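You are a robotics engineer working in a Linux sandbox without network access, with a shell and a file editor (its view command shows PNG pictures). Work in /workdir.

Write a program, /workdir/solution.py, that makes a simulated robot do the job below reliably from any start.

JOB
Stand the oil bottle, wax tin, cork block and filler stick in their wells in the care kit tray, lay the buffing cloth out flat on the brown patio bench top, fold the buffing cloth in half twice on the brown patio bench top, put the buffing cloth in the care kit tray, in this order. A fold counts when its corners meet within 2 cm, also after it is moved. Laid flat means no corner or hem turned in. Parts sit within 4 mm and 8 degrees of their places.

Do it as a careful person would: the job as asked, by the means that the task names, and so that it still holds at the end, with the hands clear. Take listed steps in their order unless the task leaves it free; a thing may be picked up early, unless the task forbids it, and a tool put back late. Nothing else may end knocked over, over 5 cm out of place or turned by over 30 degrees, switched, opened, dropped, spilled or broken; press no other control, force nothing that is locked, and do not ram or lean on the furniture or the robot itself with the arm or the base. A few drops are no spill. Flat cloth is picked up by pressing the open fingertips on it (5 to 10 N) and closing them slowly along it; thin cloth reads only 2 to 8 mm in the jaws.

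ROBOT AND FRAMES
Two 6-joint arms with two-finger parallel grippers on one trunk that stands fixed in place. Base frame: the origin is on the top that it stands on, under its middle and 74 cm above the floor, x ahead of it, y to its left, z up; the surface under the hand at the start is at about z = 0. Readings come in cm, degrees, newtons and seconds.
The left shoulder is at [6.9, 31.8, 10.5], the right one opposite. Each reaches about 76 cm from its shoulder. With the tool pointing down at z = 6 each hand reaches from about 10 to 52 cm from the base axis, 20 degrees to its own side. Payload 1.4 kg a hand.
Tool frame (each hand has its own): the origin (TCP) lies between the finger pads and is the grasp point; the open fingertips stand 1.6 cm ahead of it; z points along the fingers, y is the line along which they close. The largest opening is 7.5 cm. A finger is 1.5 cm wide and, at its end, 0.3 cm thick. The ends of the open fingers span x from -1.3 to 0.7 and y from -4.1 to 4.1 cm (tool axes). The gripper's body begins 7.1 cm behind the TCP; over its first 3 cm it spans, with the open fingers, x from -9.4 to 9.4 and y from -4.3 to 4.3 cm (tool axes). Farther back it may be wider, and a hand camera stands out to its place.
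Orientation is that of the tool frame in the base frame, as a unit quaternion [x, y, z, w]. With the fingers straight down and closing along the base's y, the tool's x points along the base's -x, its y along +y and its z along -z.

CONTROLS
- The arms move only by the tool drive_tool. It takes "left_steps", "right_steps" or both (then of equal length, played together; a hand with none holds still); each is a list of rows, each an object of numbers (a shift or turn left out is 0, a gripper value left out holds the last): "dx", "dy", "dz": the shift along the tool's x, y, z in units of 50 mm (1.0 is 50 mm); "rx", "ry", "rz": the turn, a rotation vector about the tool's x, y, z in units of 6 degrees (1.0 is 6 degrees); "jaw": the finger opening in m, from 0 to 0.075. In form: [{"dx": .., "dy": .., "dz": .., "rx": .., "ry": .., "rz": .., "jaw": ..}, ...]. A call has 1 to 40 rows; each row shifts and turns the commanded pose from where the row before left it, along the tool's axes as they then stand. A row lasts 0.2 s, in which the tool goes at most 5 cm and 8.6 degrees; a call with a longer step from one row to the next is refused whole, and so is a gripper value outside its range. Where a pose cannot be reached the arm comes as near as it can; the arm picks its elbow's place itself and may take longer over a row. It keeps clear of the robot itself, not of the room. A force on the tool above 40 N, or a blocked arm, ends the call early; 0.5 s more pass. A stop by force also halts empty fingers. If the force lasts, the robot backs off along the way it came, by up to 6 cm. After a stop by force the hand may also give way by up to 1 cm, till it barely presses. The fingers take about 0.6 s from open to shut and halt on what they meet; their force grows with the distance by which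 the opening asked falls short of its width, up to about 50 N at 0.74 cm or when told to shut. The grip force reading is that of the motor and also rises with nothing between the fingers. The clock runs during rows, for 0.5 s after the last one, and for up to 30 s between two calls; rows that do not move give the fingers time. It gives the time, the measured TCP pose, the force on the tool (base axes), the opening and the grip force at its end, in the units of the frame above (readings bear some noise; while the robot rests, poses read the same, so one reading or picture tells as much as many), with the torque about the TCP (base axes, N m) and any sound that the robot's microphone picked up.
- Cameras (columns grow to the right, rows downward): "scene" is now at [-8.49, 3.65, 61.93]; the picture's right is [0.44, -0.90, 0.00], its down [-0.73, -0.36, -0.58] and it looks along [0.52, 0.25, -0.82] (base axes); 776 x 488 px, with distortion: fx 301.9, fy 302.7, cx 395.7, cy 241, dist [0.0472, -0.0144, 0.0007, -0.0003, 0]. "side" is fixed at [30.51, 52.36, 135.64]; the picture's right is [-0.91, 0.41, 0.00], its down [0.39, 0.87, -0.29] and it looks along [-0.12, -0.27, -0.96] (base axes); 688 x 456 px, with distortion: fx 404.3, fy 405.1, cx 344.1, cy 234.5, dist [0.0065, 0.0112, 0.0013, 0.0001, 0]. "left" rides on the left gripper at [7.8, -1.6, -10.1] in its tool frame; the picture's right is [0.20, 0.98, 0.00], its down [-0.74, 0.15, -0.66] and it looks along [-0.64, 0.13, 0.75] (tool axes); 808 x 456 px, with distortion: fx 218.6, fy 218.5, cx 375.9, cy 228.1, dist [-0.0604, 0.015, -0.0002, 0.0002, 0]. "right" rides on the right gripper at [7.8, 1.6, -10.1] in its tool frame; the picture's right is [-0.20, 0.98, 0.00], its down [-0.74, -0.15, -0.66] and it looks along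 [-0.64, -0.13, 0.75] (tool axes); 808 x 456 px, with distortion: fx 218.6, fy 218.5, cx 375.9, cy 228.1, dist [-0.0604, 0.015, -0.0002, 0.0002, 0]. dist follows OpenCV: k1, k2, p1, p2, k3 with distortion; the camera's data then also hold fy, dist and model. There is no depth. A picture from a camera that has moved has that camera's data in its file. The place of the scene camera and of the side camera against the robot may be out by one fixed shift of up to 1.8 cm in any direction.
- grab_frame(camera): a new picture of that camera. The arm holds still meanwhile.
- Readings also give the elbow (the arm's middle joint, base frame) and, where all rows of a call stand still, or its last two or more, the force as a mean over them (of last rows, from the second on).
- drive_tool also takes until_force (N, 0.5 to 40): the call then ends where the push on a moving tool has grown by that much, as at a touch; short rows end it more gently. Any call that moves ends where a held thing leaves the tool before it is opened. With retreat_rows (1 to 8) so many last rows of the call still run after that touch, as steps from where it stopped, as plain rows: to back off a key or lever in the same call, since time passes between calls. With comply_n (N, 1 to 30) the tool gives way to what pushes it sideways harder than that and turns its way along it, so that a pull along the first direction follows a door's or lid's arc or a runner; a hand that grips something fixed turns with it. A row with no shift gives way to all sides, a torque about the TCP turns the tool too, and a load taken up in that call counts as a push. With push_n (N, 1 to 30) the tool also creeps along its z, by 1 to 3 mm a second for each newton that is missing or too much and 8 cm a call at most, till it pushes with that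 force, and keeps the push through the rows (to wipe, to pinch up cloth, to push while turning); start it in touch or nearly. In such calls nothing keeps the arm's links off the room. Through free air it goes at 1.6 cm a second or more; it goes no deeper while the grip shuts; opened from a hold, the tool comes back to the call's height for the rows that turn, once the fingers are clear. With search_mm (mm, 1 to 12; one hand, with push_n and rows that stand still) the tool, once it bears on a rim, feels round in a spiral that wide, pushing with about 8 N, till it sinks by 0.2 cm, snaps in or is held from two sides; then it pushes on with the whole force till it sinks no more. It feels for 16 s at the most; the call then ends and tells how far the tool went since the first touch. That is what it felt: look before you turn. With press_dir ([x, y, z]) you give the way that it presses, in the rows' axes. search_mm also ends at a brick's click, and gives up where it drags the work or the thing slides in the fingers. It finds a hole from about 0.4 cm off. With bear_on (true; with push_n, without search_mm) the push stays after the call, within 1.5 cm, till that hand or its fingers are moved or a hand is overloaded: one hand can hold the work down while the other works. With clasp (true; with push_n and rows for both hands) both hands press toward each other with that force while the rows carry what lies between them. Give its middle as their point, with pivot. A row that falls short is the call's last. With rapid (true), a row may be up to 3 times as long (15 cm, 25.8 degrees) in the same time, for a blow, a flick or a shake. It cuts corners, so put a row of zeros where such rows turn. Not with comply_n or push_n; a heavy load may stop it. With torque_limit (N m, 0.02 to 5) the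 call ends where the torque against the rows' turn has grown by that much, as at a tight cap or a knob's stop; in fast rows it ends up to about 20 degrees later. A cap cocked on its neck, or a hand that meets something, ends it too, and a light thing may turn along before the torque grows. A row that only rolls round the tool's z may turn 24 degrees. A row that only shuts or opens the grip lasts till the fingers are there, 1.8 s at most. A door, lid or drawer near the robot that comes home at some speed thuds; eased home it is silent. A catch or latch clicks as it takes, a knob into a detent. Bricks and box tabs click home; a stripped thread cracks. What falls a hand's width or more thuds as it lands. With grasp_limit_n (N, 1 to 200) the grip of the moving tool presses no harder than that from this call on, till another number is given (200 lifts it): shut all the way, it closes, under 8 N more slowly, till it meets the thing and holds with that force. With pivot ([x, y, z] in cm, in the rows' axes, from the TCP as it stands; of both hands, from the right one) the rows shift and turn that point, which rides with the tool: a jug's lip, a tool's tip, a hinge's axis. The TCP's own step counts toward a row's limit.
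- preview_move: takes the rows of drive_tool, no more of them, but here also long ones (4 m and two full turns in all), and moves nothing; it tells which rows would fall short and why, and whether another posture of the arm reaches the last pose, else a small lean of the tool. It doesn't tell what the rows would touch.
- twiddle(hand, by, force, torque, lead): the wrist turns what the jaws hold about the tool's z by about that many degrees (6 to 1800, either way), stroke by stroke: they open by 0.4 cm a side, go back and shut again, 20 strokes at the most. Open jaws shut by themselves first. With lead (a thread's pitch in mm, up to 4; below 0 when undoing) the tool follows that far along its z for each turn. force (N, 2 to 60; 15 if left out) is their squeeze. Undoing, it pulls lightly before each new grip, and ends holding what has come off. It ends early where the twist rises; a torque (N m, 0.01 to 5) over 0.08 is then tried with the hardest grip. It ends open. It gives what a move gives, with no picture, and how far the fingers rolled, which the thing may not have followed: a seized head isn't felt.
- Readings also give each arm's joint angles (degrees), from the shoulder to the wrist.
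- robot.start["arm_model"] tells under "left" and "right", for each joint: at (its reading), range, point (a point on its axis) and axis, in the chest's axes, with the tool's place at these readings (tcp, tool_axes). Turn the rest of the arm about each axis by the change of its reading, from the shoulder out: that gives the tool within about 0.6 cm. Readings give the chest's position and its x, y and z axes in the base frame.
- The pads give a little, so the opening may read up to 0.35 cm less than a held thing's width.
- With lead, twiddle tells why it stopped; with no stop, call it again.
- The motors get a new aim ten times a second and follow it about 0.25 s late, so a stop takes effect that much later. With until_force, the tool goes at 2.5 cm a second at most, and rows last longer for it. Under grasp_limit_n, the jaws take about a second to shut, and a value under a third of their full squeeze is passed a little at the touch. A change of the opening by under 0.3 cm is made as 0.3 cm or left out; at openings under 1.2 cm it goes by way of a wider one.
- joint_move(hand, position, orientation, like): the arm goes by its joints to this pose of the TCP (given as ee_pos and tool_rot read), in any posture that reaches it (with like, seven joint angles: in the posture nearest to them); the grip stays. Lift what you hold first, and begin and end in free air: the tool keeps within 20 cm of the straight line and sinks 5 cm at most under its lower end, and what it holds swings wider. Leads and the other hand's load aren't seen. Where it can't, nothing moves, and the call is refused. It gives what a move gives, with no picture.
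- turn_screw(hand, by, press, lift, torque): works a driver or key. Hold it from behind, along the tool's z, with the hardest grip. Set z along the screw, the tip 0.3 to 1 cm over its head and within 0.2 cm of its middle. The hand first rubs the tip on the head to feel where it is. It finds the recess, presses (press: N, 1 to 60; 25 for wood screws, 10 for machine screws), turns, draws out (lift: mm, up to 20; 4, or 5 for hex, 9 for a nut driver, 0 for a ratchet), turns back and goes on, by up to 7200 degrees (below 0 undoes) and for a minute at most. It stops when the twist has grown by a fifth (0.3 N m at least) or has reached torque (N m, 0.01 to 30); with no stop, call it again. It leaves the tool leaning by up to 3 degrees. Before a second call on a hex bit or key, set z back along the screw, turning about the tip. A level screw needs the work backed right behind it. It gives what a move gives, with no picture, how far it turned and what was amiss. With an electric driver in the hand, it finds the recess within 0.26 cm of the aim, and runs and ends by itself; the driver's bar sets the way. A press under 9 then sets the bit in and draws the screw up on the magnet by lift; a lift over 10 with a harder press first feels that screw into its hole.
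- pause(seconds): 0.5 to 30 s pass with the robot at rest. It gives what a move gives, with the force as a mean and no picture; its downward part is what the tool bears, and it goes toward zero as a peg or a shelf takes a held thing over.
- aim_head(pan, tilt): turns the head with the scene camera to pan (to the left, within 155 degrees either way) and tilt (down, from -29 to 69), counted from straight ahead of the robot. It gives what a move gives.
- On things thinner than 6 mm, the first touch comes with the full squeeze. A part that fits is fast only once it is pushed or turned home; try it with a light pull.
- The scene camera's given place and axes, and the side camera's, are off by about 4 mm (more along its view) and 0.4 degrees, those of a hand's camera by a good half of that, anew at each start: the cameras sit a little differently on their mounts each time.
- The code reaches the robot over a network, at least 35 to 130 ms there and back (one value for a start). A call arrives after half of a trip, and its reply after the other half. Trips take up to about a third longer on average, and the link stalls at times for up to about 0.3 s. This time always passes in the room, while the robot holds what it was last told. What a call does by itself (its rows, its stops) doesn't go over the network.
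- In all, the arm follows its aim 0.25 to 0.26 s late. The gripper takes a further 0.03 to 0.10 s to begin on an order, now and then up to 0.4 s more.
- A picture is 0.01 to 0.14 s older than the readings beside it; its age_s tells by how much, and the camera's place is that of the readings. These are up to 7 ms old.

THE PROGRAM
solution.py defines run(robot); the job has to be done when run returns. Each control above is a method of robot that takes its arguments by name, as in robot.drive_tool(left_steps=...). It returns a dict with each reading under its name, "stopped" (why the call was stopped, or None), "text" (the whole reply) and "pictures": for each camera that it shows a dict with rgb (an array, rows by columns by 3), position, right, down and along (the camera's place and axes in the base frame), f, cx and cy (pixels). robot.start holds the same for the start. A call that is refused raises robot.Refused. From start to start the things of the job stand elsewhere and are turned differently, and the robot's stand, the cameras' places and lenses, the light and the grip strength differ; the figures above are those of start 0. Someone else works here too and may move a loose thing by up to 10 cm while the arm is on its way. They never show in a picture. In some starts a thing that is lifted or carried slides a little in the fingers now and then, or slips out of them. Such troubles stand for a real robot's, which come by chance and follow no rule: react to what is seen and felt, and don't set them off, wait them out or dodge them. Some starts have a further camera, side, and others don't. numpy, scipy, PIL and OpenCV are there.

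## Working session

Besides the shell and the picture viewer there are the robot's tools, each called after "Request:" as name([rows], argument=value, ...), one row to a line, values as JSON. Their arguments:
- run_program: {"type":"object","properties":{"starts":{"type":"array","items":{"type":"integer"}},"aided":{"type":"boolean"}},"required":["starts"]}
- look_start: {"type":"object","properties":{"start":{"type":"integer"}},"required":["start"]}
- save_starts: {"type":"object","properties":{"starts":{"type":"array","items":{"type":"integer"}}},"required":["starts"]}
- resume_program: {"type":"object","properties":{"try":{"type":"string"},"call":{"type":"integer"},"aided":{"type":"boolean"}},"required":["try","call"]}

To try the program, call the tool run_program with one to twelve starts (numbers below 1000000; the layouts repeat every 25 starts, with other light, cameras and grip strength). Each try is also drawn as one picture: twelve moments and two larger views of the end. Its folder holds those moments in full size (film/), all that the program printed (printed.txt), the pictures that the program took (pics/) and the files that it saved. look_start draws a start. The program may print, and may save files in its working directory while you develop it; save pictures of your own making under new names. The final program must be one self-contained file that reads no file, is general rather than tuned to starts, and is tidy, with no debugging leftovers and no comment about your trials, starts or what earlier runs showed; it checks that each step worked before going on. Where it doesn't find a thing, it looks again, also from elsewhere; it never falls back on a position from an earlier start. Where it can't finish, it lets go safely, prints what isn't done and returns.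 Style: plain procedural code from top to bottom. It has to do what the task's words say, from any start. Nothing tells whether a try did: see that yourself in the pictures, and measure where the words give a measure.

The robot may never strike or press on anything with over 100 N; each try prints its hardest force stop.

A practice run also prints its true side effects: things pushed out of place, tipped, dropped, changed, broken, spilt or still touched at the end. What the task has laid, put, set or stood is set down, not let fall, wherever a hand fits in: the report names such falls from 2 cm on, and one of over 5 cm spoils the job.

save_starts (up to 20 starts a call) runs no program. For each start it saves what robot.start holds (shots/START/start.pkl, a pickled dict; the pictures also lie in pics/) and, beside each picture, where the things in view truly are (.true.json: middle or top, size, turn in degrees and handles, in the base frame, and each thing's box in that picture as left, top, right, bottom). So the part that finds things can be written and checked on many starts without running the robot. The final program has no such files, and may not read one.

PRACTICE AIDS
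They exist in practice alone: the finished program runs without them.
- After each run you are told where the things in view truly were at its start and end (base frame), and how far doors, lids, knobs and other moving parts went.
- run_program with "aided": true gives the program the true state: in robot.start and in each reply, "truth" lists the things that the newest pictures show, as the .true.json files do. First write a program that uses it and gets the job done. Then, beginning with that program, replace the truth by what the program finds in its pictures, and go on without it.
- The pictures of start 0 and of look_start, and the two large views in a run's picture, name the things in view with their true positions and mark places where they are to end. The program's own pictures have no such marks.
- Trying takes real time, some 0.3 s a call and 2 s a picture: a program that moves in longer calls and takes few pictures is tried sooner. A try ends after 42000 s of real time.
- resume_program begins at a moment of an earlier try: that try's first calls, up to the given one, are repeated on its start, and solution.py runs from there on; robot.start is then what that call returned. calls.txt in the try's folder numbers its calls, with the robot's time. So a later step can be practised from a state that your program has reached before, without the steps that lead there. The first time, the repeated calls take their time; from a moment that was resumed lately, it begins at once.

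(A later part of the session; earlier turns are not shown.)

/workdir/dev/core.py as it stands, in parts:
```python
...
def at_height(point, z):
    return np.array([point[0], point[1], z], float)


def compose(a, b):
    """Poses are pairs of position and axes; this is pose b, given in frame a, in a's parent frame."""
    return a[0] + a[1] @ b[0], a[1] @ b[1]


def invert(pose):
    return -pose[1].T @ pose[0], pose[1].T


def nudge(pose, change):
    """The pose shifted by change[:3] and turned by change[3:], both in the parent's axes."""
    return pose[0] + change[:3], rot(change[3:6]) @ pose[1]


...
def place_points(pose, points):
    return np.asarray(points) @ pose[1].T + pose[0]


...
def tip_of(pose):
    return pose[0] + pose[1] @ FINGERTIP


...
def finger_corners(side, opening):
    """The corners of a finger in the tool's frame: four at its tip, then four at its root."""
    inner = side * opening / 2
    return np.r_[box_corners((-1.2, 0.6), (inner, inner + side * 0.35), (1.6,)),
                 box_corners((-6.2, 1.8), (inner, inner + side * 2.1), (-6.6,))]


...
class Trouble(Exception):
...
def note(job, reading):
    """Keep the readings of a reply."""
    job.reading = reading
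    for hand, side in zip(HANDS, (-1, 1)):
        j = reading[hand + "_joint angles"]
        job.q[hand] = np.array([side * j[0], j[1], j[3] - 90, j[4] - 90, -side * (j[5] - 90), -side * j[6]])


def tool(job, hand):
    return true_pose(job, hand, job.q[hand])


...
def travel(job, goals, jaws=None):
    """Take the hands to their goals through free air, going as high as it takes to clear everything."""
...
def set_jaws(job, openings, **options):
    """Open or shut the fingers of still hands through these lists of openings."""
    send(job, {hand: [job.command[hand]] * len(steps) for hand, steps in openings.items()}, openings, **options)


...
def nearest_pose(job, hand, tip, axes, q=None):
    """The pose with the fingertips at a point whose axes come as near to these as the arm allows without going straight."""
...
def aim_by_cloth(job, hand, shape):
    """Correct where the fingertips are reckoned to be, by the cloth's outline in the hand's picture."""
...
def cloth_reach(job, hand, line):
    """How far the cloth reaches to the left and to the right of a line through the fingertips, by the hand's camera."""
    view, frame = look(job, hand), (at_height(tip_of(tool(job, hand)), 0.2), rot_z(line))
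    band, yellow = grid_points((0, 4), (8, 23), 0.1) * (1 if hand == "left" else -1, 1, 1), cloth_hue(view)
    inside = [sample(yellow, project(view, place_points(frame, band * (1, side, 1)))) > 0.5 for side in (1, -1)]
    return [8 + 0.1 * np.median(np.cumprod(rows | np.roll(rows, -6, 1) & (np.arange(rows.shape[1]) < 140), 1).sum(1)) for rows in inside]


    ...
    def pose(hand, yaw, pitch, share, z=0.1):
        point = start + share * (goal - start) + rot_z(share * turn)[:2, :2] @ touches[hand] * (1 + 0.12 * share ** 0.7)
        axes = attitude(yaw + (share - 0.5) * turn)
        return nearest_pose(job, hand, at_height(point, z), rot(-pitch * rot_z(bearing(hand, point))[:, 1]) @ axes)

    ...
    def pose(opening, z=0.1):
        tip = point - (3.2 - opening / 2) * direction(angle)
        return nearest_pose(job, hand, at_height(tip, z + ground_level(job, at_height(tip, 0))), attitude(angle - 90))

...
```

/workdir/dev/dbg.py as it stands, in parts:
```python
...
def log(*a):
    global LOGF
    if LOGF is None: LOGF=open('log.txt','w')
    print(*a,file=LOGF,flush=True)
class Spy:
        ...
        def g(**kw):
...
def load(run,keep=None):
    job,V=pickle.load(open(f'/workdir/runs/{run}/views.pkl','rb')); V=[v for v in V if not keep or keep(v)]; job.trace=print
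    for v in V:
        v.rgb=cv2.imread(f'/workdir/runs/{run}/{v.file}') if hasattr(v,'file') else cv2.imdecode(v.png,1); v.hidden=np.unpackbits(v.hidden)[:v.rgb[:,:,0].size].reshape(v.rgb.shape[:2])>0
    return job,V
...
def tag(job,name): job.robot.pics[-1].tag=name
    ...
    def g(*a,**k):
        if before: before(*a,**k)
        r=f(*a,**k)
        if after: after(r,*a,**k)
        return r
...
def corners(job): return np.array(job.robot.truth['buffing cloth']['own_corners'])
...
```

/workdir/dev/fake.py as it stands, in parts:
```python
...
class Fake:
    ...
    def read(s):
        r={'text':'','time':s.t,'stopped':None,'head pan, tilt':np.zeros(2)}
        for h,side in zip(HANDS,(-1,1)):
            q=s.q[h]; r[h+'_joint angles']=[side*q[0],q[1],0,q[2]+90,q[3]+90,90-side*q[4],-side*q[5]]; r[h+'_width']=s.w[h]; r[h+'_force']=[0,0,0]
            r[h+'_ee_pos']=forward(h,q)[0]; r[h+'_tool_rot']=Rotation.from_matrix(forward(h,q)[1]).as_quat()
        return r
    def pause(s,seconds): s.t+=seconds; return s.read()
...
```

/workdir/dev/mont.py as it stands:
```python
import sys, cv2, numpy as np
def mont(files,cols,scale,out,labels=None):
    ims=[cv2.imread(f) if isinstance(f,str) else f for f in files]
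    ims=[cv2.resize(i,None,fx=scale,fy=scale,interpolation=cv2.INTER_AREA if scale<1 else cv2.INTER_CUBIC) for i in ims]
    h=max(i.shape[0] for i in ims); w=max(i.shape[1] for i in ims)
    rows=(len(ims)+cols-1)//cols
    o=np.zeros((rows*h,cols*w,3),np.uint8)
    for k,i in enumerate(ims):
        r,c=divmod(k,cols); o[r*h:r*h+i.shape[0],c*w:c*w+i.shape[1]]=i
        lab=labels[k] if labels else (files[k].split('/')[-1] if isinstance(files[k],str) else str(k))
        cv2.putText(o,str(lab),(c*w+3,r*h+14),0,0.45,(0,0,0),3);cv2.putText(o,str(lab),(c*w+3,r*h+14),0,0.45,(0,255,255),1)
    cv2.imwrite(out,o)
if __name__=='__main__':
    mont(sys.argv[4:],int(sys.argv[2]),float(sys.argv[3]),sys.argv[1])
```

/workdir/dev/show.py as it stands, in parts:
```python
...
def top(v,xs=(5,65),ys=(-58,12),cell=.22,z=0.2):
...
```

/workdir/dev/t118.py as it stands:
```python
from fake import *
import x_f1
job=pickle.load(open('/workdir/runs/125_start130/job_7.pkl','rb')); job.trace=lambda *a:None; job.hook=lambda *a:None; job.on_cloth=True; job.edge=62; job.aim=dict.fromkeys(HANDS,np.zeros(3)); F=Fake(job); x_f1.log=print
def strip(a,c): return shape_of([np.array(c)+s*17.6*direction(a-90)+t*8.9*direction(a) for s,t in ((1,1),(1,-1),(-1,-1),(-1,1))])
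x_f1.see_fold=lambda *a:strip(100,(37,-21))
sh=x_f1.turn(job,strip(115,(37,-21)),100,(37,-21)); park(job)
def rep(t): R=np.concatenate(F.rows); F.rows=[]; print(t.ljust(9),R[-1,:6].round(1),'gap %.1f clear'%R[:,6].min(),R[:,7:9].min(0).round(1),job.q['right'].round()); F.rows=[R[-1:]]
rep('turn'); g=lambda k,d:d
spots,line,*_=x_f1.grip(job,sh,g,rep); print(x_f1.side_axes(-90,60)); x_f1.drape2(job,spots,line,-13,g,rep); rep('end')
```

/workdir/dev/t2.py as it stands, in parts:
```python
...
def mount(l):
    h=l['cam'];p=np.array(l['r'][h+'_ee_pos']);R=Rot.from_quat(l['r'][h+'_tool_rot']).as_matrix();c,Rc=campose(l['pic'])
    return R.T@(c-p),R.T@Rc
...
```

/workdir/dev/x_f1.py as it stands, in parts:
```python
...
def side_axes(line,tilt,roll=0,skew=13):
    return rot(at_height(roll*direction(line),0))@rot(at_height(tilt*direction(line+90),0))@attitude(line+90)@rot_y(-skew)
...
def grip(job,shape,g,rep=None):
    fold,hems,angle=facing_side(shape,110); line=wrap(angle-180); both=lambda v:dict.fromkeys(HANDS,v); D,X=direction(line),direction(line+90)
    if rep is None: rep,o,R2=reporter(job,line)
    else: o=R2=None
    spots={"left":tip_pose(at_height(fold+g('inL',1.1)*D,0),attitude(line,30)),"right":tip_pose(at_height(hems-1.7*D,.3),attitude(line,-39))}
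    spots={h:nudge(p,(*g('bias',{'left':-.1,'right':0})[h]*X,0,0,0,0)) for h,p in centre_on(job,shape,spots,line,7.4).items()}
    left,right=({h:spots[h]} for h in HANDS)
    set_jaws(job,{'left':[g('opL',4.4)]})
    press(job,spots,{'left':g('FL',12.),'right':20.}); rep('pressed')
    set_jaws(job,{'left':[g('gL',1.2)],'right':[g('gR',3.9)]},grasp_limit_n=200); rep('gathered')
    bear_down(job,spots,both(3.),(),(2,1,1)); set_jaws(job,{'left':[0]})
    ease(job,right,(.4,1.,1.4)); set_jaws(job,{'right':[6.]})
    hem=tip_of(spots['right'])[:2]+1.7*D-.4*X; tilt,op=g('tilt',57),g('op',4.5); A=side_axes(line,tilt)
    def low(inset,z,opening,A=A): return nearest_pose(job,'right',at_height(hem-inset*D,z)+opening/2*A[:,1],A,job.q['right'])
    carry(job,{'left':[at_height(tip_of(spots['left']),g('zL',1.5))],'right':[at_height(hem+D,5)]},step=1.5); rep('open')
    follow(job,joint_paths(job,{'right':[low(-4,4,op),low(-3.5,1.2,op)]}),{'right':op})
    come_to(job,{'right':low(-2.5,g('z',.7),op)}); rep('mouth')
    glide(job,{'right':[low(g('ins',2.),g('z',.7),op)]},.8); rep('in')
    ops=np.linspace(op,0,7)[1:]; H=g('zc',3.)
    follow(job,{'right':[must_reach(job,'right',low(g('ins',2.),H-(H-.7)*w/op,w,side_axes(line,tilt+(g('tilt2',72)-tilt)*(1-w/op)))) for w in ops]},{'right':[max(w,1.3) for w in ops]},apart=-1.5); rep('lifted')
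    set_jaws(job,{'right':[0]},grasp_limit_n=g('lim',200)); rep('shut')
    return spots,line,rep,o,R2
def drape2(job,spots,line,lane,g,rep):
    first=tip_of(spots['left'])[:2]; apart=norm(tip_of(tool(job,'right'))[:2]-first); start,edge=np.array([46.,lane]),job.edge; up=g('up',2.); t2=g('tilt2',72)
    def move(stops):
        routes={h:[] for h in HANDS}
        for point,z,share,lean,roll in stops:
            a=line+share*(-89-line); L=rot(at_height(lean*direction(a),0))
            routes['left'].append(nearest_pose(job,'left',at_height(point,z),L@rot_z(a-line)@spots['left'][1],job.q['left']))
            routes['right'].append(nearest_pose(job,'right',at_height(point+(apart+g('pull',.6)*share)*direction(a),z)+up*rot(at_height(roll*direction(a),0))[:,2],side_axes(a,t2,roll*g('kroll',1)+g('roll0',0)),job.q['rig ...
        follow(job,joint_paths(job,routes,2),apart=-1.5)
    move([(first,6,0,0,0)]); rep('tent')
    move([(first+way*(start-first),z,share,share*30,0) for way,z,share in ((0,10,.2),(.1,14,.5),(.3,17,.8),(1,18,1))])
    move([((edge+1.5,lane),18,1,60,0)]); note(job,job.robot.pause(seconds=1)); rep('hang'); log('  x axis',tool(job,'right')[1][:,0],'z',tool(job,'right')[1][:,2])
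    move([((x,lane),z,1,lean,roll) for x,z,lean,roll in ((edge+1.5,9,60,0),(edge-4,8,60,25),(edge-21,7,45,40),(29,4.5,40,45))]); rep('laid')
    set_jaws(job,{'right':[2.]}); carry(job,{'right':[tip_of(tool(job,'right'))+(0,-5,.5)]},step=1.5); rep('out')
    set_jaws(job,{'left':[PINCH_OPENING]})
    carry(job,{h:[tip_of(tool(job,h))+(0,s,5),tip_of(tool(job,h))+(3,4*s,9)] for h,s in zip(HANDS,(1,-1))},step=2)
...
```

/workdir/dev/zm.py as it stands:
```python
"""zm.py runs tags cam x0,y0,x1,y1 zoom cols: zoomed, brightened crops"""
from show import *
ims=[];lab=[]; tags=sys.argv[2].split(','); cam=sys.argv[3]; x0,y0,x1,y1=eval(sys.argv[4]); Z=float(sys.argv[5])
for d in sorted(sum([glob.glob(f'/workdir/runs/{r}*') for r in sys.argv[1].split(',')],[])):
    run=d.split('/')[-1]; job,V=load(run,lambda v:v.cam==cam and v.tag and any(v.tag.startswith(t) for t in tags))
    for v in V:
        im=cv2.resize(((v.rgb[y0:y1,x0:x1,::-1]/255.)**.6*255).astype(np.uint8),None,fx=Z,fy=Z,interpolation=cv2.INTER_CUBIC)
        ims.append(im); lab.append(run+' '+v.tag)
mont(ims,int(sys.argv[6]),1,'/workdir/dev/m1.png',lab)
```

View /workdir/dev/m1.png

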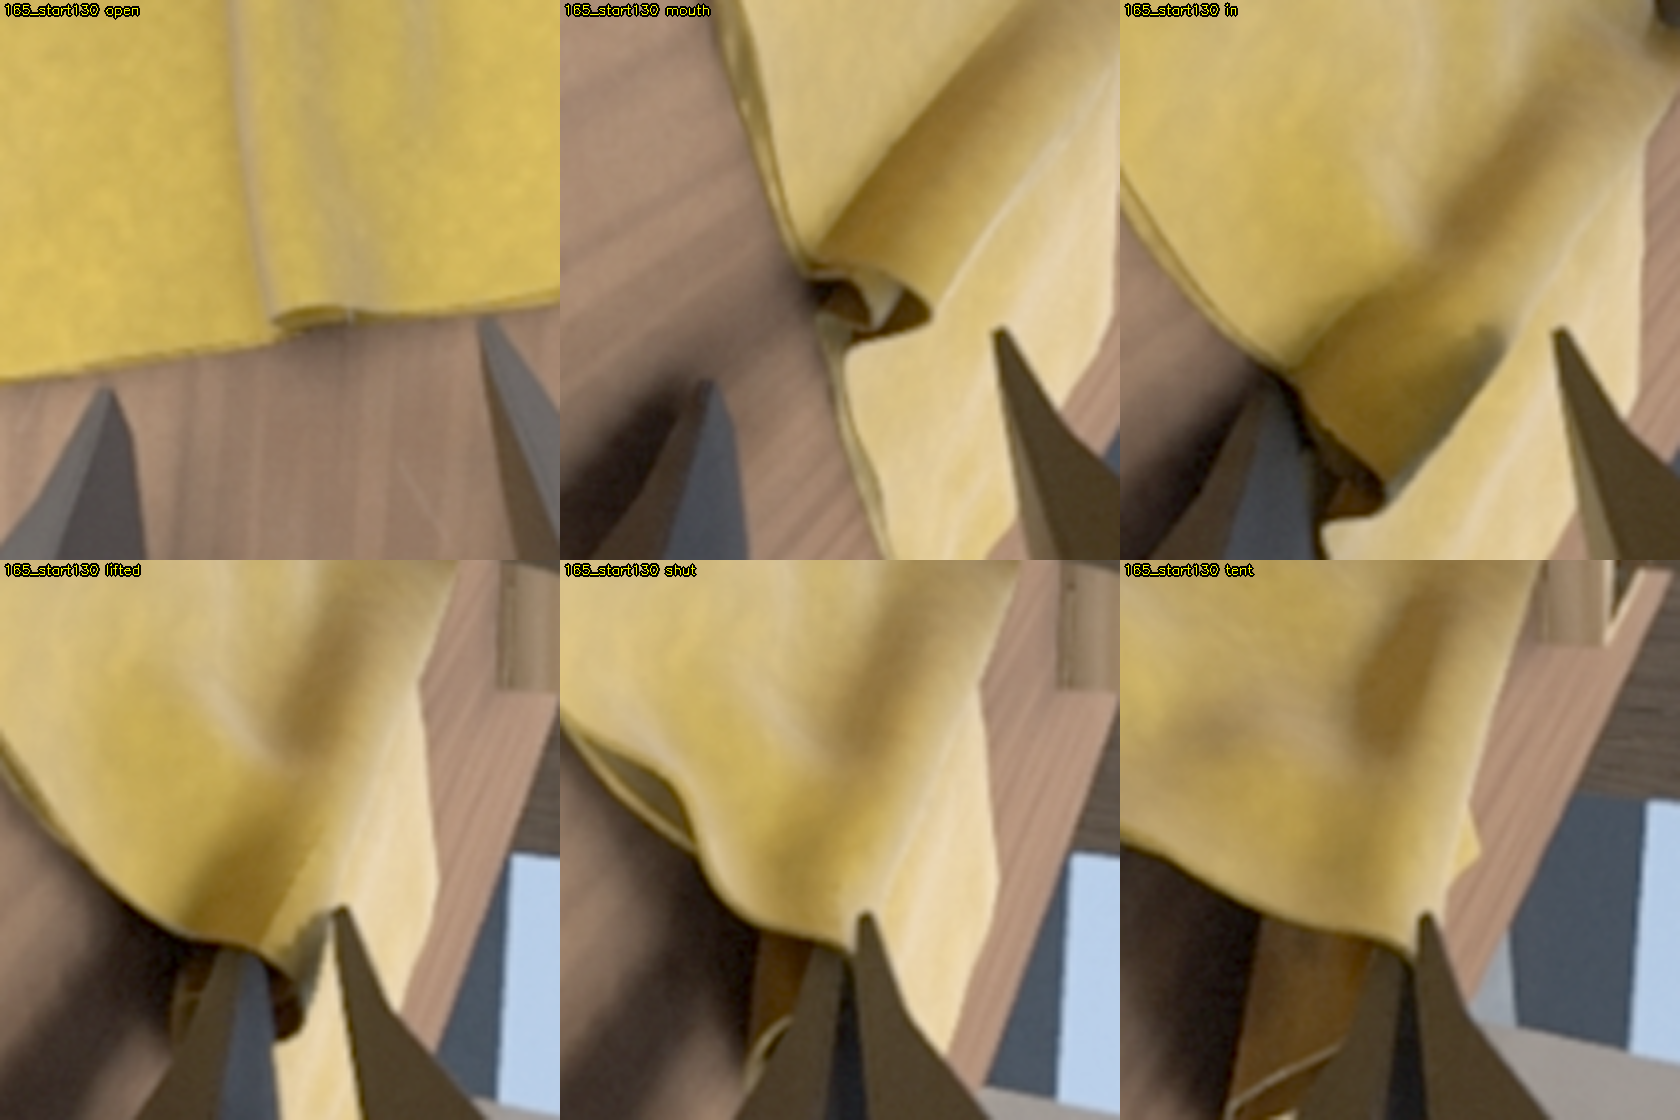

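```bash
cd /workdir/dev
python3 - <<'E'
s=open('x_f1.py').read()
a=s.index("    move([((edge+1.5,lane),18,1,60,0)])"); b=s.index("    set_jaws(job,{'right':[2.]})")
s=s[:a]+"""    move([((edge-4,lane),17.5,1,35,0)]); note(job,job.robot.pause(seconds=1)); rep('hang'); log('  x axis',tool(job,'right')[1][:,0],'z',tool(job,'right')[1][:,2],corners(job).tolist())
    move([((edge-4-s*(edge-31),lane),z,1,35,roll) for s,z,roll in ((.05,14.5,0),(.3,12.5,10),(.55,10,25),(.8,7,40),(1,4.,45))]); rep('laid'); log(corners(job).tolist())
"""+s[b:]
s=s.replace("g('gR',3.9)","g('gR',5.9)").replace("g('zc',3.)","g('zc',2.2)").replace("g('zL',1.5)","g('zL',.8)").replace("g('z',.7)","g('z',.5)").replace("H-(H-.7)","H-(H-.5)").replace("g('op',4.5)","g('op',3.5)").replace("g('tilt2',72)","g('tilt2',66)").replace("set_jaws(job,{'right':[6.]})","set_jaws(job,{'right':[7.]})")
open('x_f1.py','w').write(s)
E
python3 t118.py | tail -9; cp x_f1.py ../solution.py; echo "run='125_start130',call=7,inL=.8" > queue.txt
```

```text
mouth     [ 35.6 -13.3   0.8  38.4 -31.4   2. ] gap 14.0 clear [4.4 1.7] [-27.  42.  -2. -12.  53.  41.]
in        [ 35.6 -13.3   0.8  37.6 -27.    2. ] gap 10.9 clear [4.4 1.7] [-21.  36.   8. -23.  56.  32.]
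lifted    [ 35.6 -13.3   0.8  37.8 -27.9   2.2] gap 10.9 clear [4.4 1.2] [-24.  45.   1. -10.  61.  44.]
shut      [ 35.6 -13.3   0.8  37.8 -27.9   2.2] gap 12.1 clear [4.4 1.2] [-24.  45.   1. -10.  61.  44.]
[[-0.97  0.    0.22]
 [ 0.19  0.5   0.84]
 [-0.11  0.87 -0.49]]
tent      [ 35.6 -13.3   6.   38.1 -27.8   8. ] gap 12.0 clear [4.4 1.2] [-24.  33.   2.  -9.  61.  36.]
hang      [ 58.  -13.   17.5  58.3 -28.4  19.5] gap 11.8 clear [7.8 7.4] [-19.  49. -47. -28.  71. -18.]
Traceback (most recent call last):
  File "/workdir/dev/t118.py", line 9, in <module>
    spots,line,*_=x_f1.grip(job,sh,g,rep); print(x_f1.side_axes(-90,60)); x_f1.drape2(job,spots,line,-13,g,rep); rep('end')
                                                                          ~~~~~~~~~~~^^^^^^^^^^^^^^^^^^^^^^^^^^
  File "/workdir/dev/x_f1.py", line 47, in drape2
    move([((edge-4,lane),17.5,1,35,0)]); note(job,job.robot.pause(seconds=1)); rep('hang'); log('  x axis',tool(job,'right')[1][:,0],'z',tool(job,'right')[1][:,2],corners(job).tolist())
                                                                                                                                                                   ~~~~~~~^^^^^
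  File "/workdir/dev/dbg.py", line 102, in corners
    def corners(job): return np.array(job.robot.truth['buffing cloth']['own_corners'])
                                      ^^^^^^^^^^^^^^^
AttributeError: 'Fake' object has no attribute 'truth'
```

Request:
resume_program(try="163_start130", call=357, aided=true)

```text
start 130: the program ran to its end; ended at 757 s after 46 calls; force stops 0; side effects: ck cloth is still touched; picture: runs/166_start130/film.png
truly, at the start (base frame, cm): worktop oil bottle middle [50.2, 34.7, 5.2], turned 119.0 degrees; wax tin middle [39.8, -10.5, 1.9], turned -20.0 degrees; cork block middle [54.2, 0.0, 1.9], turned 137.0 degrees; filler stick middle [59.3, 22.9, 3.4], turned 0.0 degrees; buffing cloth middle [9.4, 66.1, 2.1], its own corners [[22.5, 68.5, 0.4], [10.2, 70.7, 0.1], [-3.1, 69.0, 0.1], [5.3, 56.1, 0.1]], 20% lying open; brown patio bench top top [27.0, -15.0, 0.0], turned -90.0 degrees; care kit tray top [28.6, 17.0, 0.6], turned -90.0 degrees; care kit tray middle [32.5, 17.0, 1.8], turned 90.0 degrees
truly, at the end (base frame, cm): worktop oil bottle middle [44.7, 8.1, 5.8], turned 55.0 degrees; wax tin middle [44.5, 14.8, 2.5], turned -19.0 degrees; cork block middle [44.6, 21.9, 2.5], turned -90.0 degrees; filler stick middle [44.7, 26.8, 4.0], turned -13.0 degrees; buffing cloth middle [31.9, -23.7, 1.7], its own corners [[35.5, -34.2, 0.1], [39.4, -33.0, 0.2], [39.2, -33.5, 0.2], [36.3, -33.7, 0.2]], 24% lying open; brown patio bench top top [27.0, -15.0, 0.0], turned -90.0 degrees; care kit tray top [28.6, 17.0, 0.6], turned -90.0 degrees; care kit tray middle [32.5, 17.0, 1.8], turned 90.0 degrees; care kit carton middle [4.5, -61.0, 5.5], turned 96.0 degrees
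```

```bash
cd /workdir; tail -n +13 runs/166*/log.txt | cut -c1-230; cd dev; python3 zm.py 166 gathered,open,mouth,in,lifted,shut,tent,hang,laid,out right 240,70,480,290 1.9 4
```

```text
   C [[22.4, -32.4, 0.3], [56.5, -24.6, 0.3], [57.2, -24.9, 0.2], [22.7, -32.3, 0.1]]
  press {'left': 12.0, 'right': 20.0} (array([-0.1,  0. ,  0.3]), [2.6, -2.5, 17.4]) (array([-0.1, -0.1, -0.1]), [1.6, -1.2, 22.5])
pressed   near [-17.9  -0.9   0.3] [-17.6  -0.8   0.1] far [17.1 -0.9  0.3] [17.7 -1.3  0.2] | imb top -0.8 bot 0.1 span 35.0 35.3 p 0.15 w [4.38, 7.36] z [0.3, 0.1] 
gathered  near [-17.2  -0.3   0.3] [-17.   -0.3   0.1] far [16.2 -0.2  0.3] [16.8 -0.6  0.2] | imb top -1.0 bot -0.1 span 33.5 33.8 p 0.17 w [1.17, 5.78] z [0.2, 0.2] 
open      near [-17.1   2.5   0.3] [-16.8   2.5   0.1] far [16.5  2.4  0.3] [17.   2.1  0.2] | imb top -0.6 bot 0.2 span 33.5 33.8 p 0.12 w [0.33, 7.02] z [0.8, 4.9] 
mouth     near [-17.    3.1   0.3] [-16.7   3.    0.1] far [16.4  3.   0.3] [17.1  2.7  0.2] | imb top -0.6 bot 0.3 span 33.4 33.8 p 0.17 w [0.33, 3.52] z [0.9, 2.0] 
in        near [-16.9  -1.1   0.3] [-16.6  -1.2   0.1] far [16.5 -1.2  0.3] [17.1 -1.6  0.2] | imb top -0.4 bot 0.5 span 33.4 33.8 p 0.17 w [0.33, 3.52] z [0.8, 1.9] 
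lifted    near [-17.1  -0.4   0.3] [-16.8  -0.5   0.1] far [16.5 -0.5  0.3] [17.  -0.8  0.2] | imb top -0.6 bot 0.2 span 33.5 33.8 p 0.12 w [0.33, 1.32] z [0.8, 2.2] 
shut      near [-17.1  -0.4   0.3] [-16.8  -0.4   0.1] far [16.4 -0.5  0.3] [17.  -0.8  0.2] | imb top -0.7 bot 0.2 span 33.5 33.8 p 0.11 w [0.33, 0.24] z [0.8, 2.3] 
tent      near [-14.9  -1.6   0.2] [-14.6  -1.7   0.1] far [13.9 -2.2  0.3] [14.4 -2.6  0.1] | imb top -1.0 bot -0.2 span 28.8 29.0 p 0.11 w [0.33, 0.24] z [5.3, 7.7] 
hang      near [-6.2 -3.1  5.6] [-5.9 -2.8  5.5] far [ 0.4 -3.9  5. ] [ 0.  -4.1  4.1] | imb top -5.8 bot -5.9 span 6.6 6.0 p -0.30 w [0.32, 0.24] z [17.5, 19.4] 
  x axis [-0.9   0.39 -0.18] z [ 0.43  0.84 -0.33] [[53.6, -33.2, 5.6], [60.2, -32.6, 5.0], [59.9, -32.8, 4.1], [53.8, -32.9, 5.5]]
SHORT ["right hand out of reach, approached as far as the arm can: row 21 (row 21: the arm would meet the robot's body; short by 0.7 cm and 0.0 degrees)"] [[25.0, -14.0, 6.0], [24.0, -31.0, 7.0]] [[75.0, 21.0, 0.0, 108.0, 8.0, 109
FAILED 13.,g,rep)
    ~~~~~~^^^^^^^^^^^^^^^^^^^^^^^^^^^
  File "solution.py", line 48, in drape2
    move([((edge-4-s*(edge-31),lane),z,1,35,roll) for s,z,roll in ((.05,14.5,0),(.3,12.5,10),(.55,10,25),(.8,7,40),(1,4.,45))]); rep('laid'); log(corners(job).tolist())
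    ~~~~^^^^^^^^^^^^^^^^^^^^^^^^^^^^^^^^^^^^^^^^^^^^^^^^^^^^^^^^^^^^^^^^^^^^^^^^^^^^^^^^^^^^^^^^^^^^^^^^^^^^^^^^^^^^^^^^^^^^^^^
  File "solution.py", line 44, in move
    follow(job,joint_paths(job,routes,2),apart=-1.5)
    ~~~~~~^^^^^^^^^^^^^^^^^^^^^^^^^^^^^^^^^^^^^^^^^^
  File "/workdir/dev/core.py", line 684, in follow
    send(job, commands, jaws, **options)
    ~~~~^^^^^^^^^^^^^^^^^^^^^^^^^^^^^^^^
  File "/workdir/dev/core.py", line 651, in send
    raise Trouble(problem)
core.Trouble: right hand out of reach, approached as far as the arm can: row 21 (row 21: the arm would meet the robot's body; short by 0.7 cm and 0.0 degrees)
```

View /workdir/dev/m1.png

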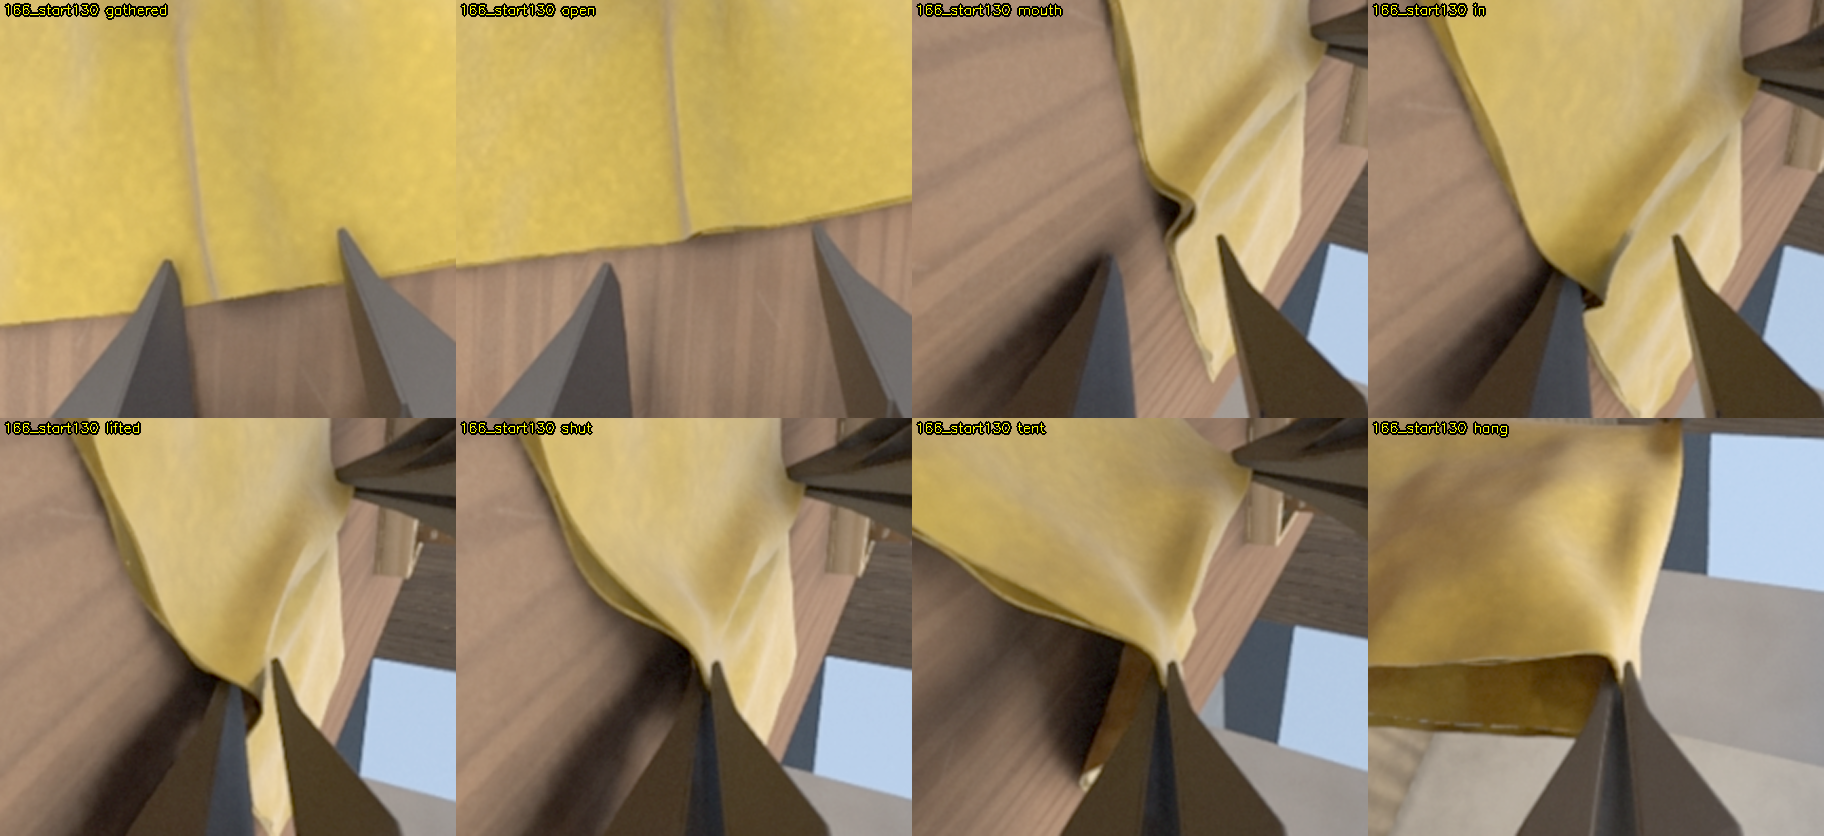

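```bash
cd /workdir/dev; cat > t119.py <<'E'
from show import *
job,V=load(sys.argv[1],lambda v:v.cam=='right' and v.tag in sys.argv[2].split(','))
ims=[];lab=[]
for v in V:
    tip=tip_of(compose(v.pose,invert(job.mount['right']))); xs=(tip[0]-22,tip[0]+22); ys=(tip[1]-10,tip[1]+22); cell=.07
    im=top(v,xs,ys,cell,.2); T=compose(v.pose,invert(job.mount['right']))
    for s in (1,-1):
        P=place_points(T,finger_corners(s,v.reading['right_width'])); cv2.polylines(im,[cv2.convexHull(np.c_[(ys[1]-P[:,1])/cell,(xs[1]-P[:,0])/cell].astype(np.int32))],1,(0,255,0) if s<0 else (255,255,0),1)
    ims.append(im); lab.append(v.tag); print(v.tag,tip,v.pose[0])
mont(ims,len(ims),1,'/workdir/dev/m1.png',lab)
E
python3 t119.py 166_start130 pressed,open,mouth,in
```

```text
pressed [ 39.61 -27.82   0.47] [ 41.58 -28.52  14.49]
open [ 39.95 -30.43   5.21] [ 41.94 -31.42  19.21]
mouth [ 40.08 -31.13   2.12] [ 31.83 -40.51   8.83]
in [ 39.05 -27.     1.98] [ 30.72 -36.32   8.69]
```

View /workdir/dev/m1.png

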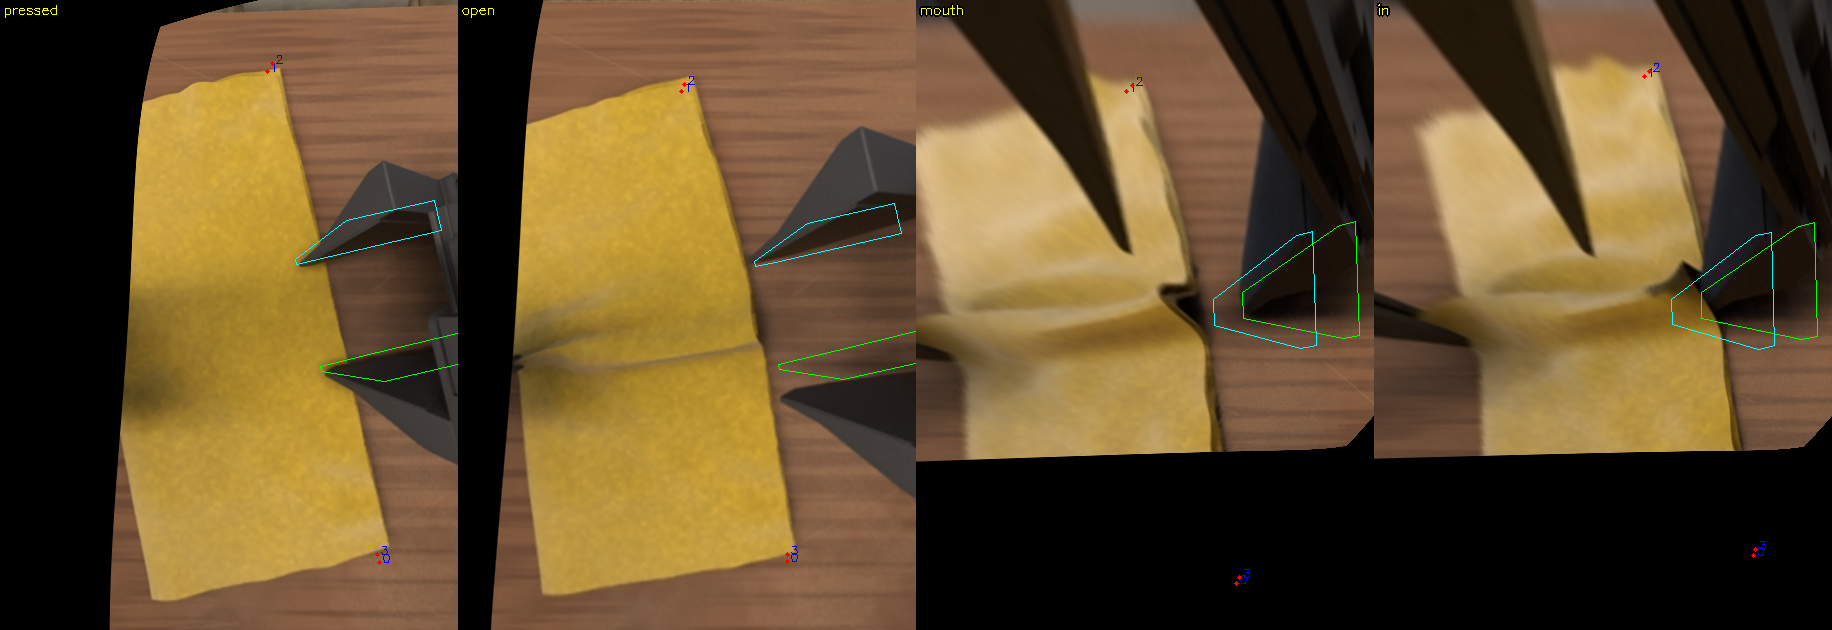

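```bash
cd /workdir; for s in 161 163 164 166 167 168 169 170 171 172; do echo -n "$s: "; grep -E "^aim right|centred" runs/153_start$s/log.txt | grep -B1 centred | grep aim | cut -c10-55 | tr '\n' '|'; echo; done
```

```text
161:  [ 1.4  -0.84  0.  ] [ 0.04  0.02 -0.08  0.3 ]| [ 1.55 -0.51  0.  ] [-0.08  0.05  0.   -0.86]|
163:  [ 1.6  -0.37  0.  ] [ 0.24  0.22 -0.09 -0.22]| [ 2.61 -0.5   0.  ] [-0.27 -0.27 -0.38 -0.58]|
164:  [ 1.15 -0.08  0.  ] [ 0.33  0.23 -0.05 -0.4 ]| [2.2  0.17 0.  ] [ 0.15  0.78  0.06 -0.87] 83| [ 1.1  -0.05  0.  ] [ 0.38  0.05 -0.15 -0.27]| [2.18 0.11 0.  ] [ 0.15  0.91  0.01 -0.95] 84|
166:  [ 1.22 -0.55  0.  ] [ 0.27  0.32 -0.06 -0.16]| [ 2.1 -0.2  0. ] [ 0.03  0.64  0.2  -0.39] 84|
167:  [ 1.3  -0.45  0.  ] [ 0.4   0.1  -0.15  0.08]| [ 2.07 -0.16  0.  ] [ 0.1   0.24 -0.   -0.79]|
168:  [ 1.47 -0.54  0.  ] [ 0.47 -0.22 -0.51 -0.29]| [ 2.16 -0.06  0.  ] [ 0.07  0.02  0.04 -0.85]| [ 1.59 -0.42  0.  ] [ 0.35  0.23 -0.31  0.07]|
169:  [ 1.66 -0.24  0.  ] [ 0.52  0.32 -0.04 -0.19]| [2.76 0.26 0.  ] [ 0.28 -0.07 -0.01 -0.85] 83| [ 1.56 -0.2   0.  ] [ 0.45  0.35 -0.17  0.53]| [2.8  0.27 0.  ] [ 0.36  0.23 -0.08 -0.99] 82|
170:  [ 1.39 -0.15  0.  ] [ 0.18  0.3  -0.12  0.14]| [1.8  0.35 0.  ] [ 0.2   0.48  0.08 -0.22] 81| [ 1.52 -0.16  0.  ] [ 0.05  0.08 -0.27  0.25]| [1.7 0.4 0. ] [ 0.21  0.29  0.02 -0.18] 79 0.|
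171:  [ 0.92 -0.72  0.  ] [ 0.14  0.15 -0.16  0.13]| [ 1.54 -0.75  0.  ] [-0.13  0.06  0.06 -0.51]|
172:  [ 1.11 -0.67  0.  ] [ 0.27  0.18 -0.09  0.09]| [ 1.5  -0.19  0.  ] [ 0.1  -0.03 -0.15 -0.67]|
```

```bash
cd /workdir/dev; python3 - <<'E'
s=open('x_f1.py').read()
s=s.replace("""    spots={h:nudge(p""","""    travel(job,{'right':nearest_pose(job,'right',at_height(hems-g('back',11)*X-2*D,6),side_axes(line,g('tilt',57)))},{'right':0}); note(job,job.robot.pause(seconds=.5))
    core.aim_by_cloth(job,'right',shape); tag(job,'side'); side_aim=job.aim['right']; opR=g('opR',6.2)
    spots={h:nudge(p""").replace("spots,line,7.4)","spots,line,opR)").replace("g('gR',5.9)","opR-g('gR',1.5)")
s=s.replace("set_jaws(job,{'right':[7.]})","set_jaws(job,{'right':[opR]}); job.errors['right'][6:9]+=side_aim-job.aim['right']; job.aim['right']=side_aim")
s=s.replace("g('ins',2.)","g('ins',2.3)").replace("g('up',2.)","g('up',1.2)").replace("g('tilt2',66)","g('tilt2',70)").replace("g('inL',1.1)","g('inL',.8)").replace("-.4*X;","+g('e',-.4)*X;")
s=s.replace("share,share*30,0)","share,share*30,share*r)").replace("17.5,1,35,0)","17.5,1,35,r)").replace("t2=g(","r=g('roll',40); t2=g(")
s=s.replace("s*(edge-31),lane),z,1,35,roll) for s,z,roll in ((.05,14.5,0),(.3,12.5,10),(.55,10,25),(.8,7,40),(1,4.,45))","s*(edge-35),lane),z,1,35,r) for s,z in ((.05,15.5),(.3,13),(.55,10),(.8,7),(1,4.5))")
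s=s.replace("rep('pressed')","rep('pressed'); log('  reach',core.cloth_reach(job,'right',line))")
open('x_f1.py','w').write(s)
E
sed -i "s/x_f1.log=print/x_f1.log=print; x_f1.corners=lambda j:np.zeros(1)/" t118.py; python3 t118.py | tail -14; cp x_f1.py ../solution.py; echo "run='125_start130',call=7" > queue.txt
```

```text
mouth     [ 35.5 -13.    0.8  38.4 -31.4   2. ] gap 14.4 clear [4.4 1.7] [-27.  42.  -2. -12.  53.  41.]
in        [ 35.5 -13.    0.8  37.6 -26.7   2. ] gap 10.9 clear [4.4 1.7] [-20.  35.   9. -24.  56.  31.]
lifted    [ 35.5 -13.    0.8  37.7 -27.6   2.2] gap 10.9 clear [4.4 0.7] [-25.  46.   1.  -9.  63.  46.]
shut      [ 35.5 -13.    0.8  37.7 -27.6   2.2] gap 12.2 clear [4.4 0.7] [-25.  46.   1.  -9.  63.  46.]
[[-0.97  0.    0.22]
 [ 0.19  0.5   0.84]
 [-0.11  0.87 -0.49]]
tent      [ 35.5 -13.    6.   38.  -27.5   7.2] gap 12.2 clear [4.4 0.7] [-25.  35.   4.  -9.  64.  38.]
hang      [ 58.  -13.   17.5  57.5 -28.4  18.4] gap 12.1 clear [7.7 6.1] [-19.  46. -37. -34.  81.  16.]
  x axis [-0.71  0.18 -0.68] z [ 0.39  0.91 -0.16] [0.0]
laid      [ 31.  -13.    4.5  30.5 -28.4   5.4] gap 12.5 clear [4.7 0.9] [-40.  25.  34.  -9.  73.  93.]
[0.0]
out       [ 31.  -13.    4.5  30.5 -33.4   5.9] gap 13.9 clear [4.7 0.9] [-48.  22.  29.  -9.  67.  88.]
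end       [ 34.   -9.   13.5  33.5 -37.4  14.9] gap 17.1 clear [4.7 2.5] [-50.   6.  17.  -9.  67.  63.]
```

Request:
resume_program(try="163_start130", call=357, aided=true)

```text
start 130: the program ran to its end; ended at 771 s after 58 calls; force stops 0; side effects: none; picture: runs/167_start130/film.png
truly, at the start (base frame, cm): worktop oil bottle middle [50.2, 34.7, 5.2], turned 119.0 degrees; wax tin middle [39.8, -10.5, 1.9], turned -20.0 degrees; cork block middle [54.2, 0.0, 1.9], turned 137.0 degrees; filler stick middle [59.3, 22.9, 3.4], turned 0.0 degrees; buffing cloth middle [9.4, 66.1, 2.1], its own corners [[22.5, 68.5, 0.4], [10.2, 70.7, 0.1], [-3.1, 69.0, 0.1], [5.3, 56.1, 0.1]], 20% lying open; brown patio bench top top [27.0, -15.0, 0.0], turned -90.0 degrees; care kit tray top [28.6, 17.0, 0.6], turned -90.0 degrees; care kit tray middle [32.5, 17.0, 1.8], turned 90.0 degrees
truly, at the end (base frame, cm): worktop oil bottle middle [44.7, 8.1, 5.8], turned 55.0 degrees; wax tin middle [44.5, 14.8, 2.5], turned -19.0 degrees; cork block middle [44.6, 21.9, 2.5], turned -90.0 degrees; filler stick middle [44.7, 26.8, 4.0], turned -13.0 degrees; buffing cloth middle [35.7, -21.8, 0.7], its own corners [[42.8, -30.5, 0.1], [39.6, -32.3, 0.3], [41.0, -32.7, 0.4], [44.1, -30.0, 0.1]], 26% lying open; brown patio bench top top [27.0, -15.0, 0.0], turned -90.0 degrees; care kit tray top [28.6, 17.0, 0.6], turned -90.0 degrees; care kit carton middle [4.5, -61.0, 5.5], turned 96.0 degrees
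```

```bash
cd /workdir; tail -n +7 runs/167*/log.txt | cut -c1-230; cd dev; python3 t119.py 167_start130 side,open,mouth,in; cp m1.png m2.png; python3 zm.py 167 mouth,in,lifted,shut,tent,hang,laid,out right 240,70,480,290 1.9 4
```

```text
angle 101.70199738919578 [ 36.51 -11.73] [ 40.16 -29.31]
aim right [ 1.04 -1.17  0.  ] [ 0.21  0.3  -0.56  0.06] 60 0.2
aim left [-0.33  0.27  0.  ] [-0.14  2.03  0.21 -0.29] 96 0.3
aim right [ 2.17 -0.29  0.  ] [ 0.25  0.28 -0.1  -0.33] 95 0.3
  centre left 19.9 19.1 0.1
  centre right 16.6 19.5 -0.0
@2 centred call 19 t 718 open 0.51 pairs [ 0.4  0.7 34.7 35.  35.2 35.5] w [6.24, 6.24]
   C [[22.3, -32.2, 0.3], [56.6, -25.2, 0.3], [57.2, -25.5, 0.2], [22.6, -32.1, 0.1]]
  press {'left': 12.0, 'right': 20.0} (array([0.1, 0.1, 0.4]), [0.0, -0.9, 14.7]) (array([ 0. , -0.2, -0.1]), [1.4, -0.9, 22.1])
pressed   near [-18.   -0.9   0.3] [-17.7  -0.8   0.1] far [17.  -1.   0.3] [17.5 -1.4  0.2] | imb top -1.0 bot -0.2 span 35.0 35.2 p 0.11 w [4.44, 6.22] z [0.4, 0.2] 
  reach [np.float64(17.5), np.float64(17.5)]
gathered  near [-17.3   0.1   0.3] [-17.    0.1   0.1] far [16.2 -0.4  0.3] [16.7 -0.8  0.2] | imb top -1.1 bot -0.3 span 33.5 33.7 p 0.12 w [1.11, 4.6] z [0.3, 0.1] 
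open      near [-17.2   2.8   0.3] [-16.9   2.7   0.1] far [16.2  2.2  0.3] [16.7  1.8  0.2] | imb top -1.0 bot -0.2 span 33.4 33.6 p 0.13 w [0.16, 6.17] z [0.9, 5.1] 
mouth     near [-16.7   3.4   0.3] [-16.5   3.3   0.1] far [16.5  2.8  0.3] [17.1  2.4  0.2] | imb top -0.2 bot 0.5 span 33.3 33.6 p 0.17 w [0.16, 3.46] z [0.9, 1.8] 
in        near [-17.1  -1.2   0.3] [-16.8  -1.2   0.1] far [16.1 -1.7  0.3] [16.7 -2.2  0.2] | imb top -1.0 bot -0.1 span 33.2 33.5 p 0.17 w [0.16, 3.46] z [0.9, 1.8] 
lifted    near [-16.8  -0.6   0.3] [-16.5  -0.7   0.1] far [16.1 -1.3  0.3] [16.6 -1.7  0.2] | imb top -0.7 bot 0.1 span 32.8 33.1 p 0.12 w [0.16, 1.29] z [0.9, 2.3] 
shut      near [-16.8  -0.7   0.3] [-16.5  -0.7   0.1] far [15.4 -1.6  0.3] [16.2 -1.9  0.2] | imb top -1.4 bot -0.3 span 32.2 32.6 p 0.23 w [0.16, 0.38] z [0.9, 2.3] 
tent      near [-14.9  -1.8   0.2] [-14.6  -1.9   0.1] far [13.  -2.9  0.3] [13.6 -3.2  0.1] | imb top -1.9 bot -1.0 span 27.9 28.2 p 0.19 w [0.16, 0.38] z [5.5, 6.9] 
hang      near [-3.5 -1.5  2.4] [-3.2 -1.3  2.5] far [-0.1 -5.3  9.2] [-0.1 -5.   7.1] | imb top -3.6 bot -3.2 span 3.4 3.1 p -0.15 w [0.16, 0.38] z [18.1, 18.7] 
  x axis [-0.7   0.19 -0.69] z [ 0.39  0.91 -0.14] [[54.7, -30.2, 2.4], [58.8, -33.2, 9.2], [58.8, -32.9, 7.1], [55.0, -29.9, 2.5]]
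laid      near [11.9 -5.2  0.1] [13.2 -4.8  0.1] far [ 8.2 -6.4  0.4] [ 9.6 -7.1  0.5] | imb top 20.1 bot 22.8 span -3.6 -3.5 p 0.05 w [0.16, 0.38] z [4.6, 5.6] 
[[43.2, -30.6, 0.1], [39.9, -32.5, 0.4], [41.4, -32.9, 0.5], [44.4, -30.0, 0.1]]
out       near [12.2 -0.1  0.1] [13.6  0.1  0.1] far [ 8.6 -1.2  0.3] [ 9.9 -1.9  0.5] | imb top 20.8 bot 23.5 span -3.6 -3.7 p -0.04 w [0.16, 1.96] z [4.5, 6.2] 
@3 fold call 58 t 771 open 0.26 cover 0.27 sides [18.8 17.3 16.5 20.8] gaps [2.2 0.7 0.2 1.4] pairs [1.4 1.5 2.9 3.7 4.1 5.1] w [3.98, 1.96]
   C [[42.8, -30.5, 0.1], [39.6, -32.3, 0.3], [41.0, -32.7, 0.4], [44.1, -30.0, 0.1]]
END nearTop-> [1.3 0.5 0. ] [-3.2 -1.8  0.2] [-1.8 -2.2  0.3]
side [ 27.99 -29.95   6.14] [ 19.35 -38.96  12.87]
open [ 39.95 -30.55   5.41] [ 41.66 -31.51  19.46]
mouth [ 39.76 -31.3    1.97] [ 31.37 -40.48   8.79]
in [ 39.2  -26.78   1.93] [ 30.64 -35.89   8.62]
```

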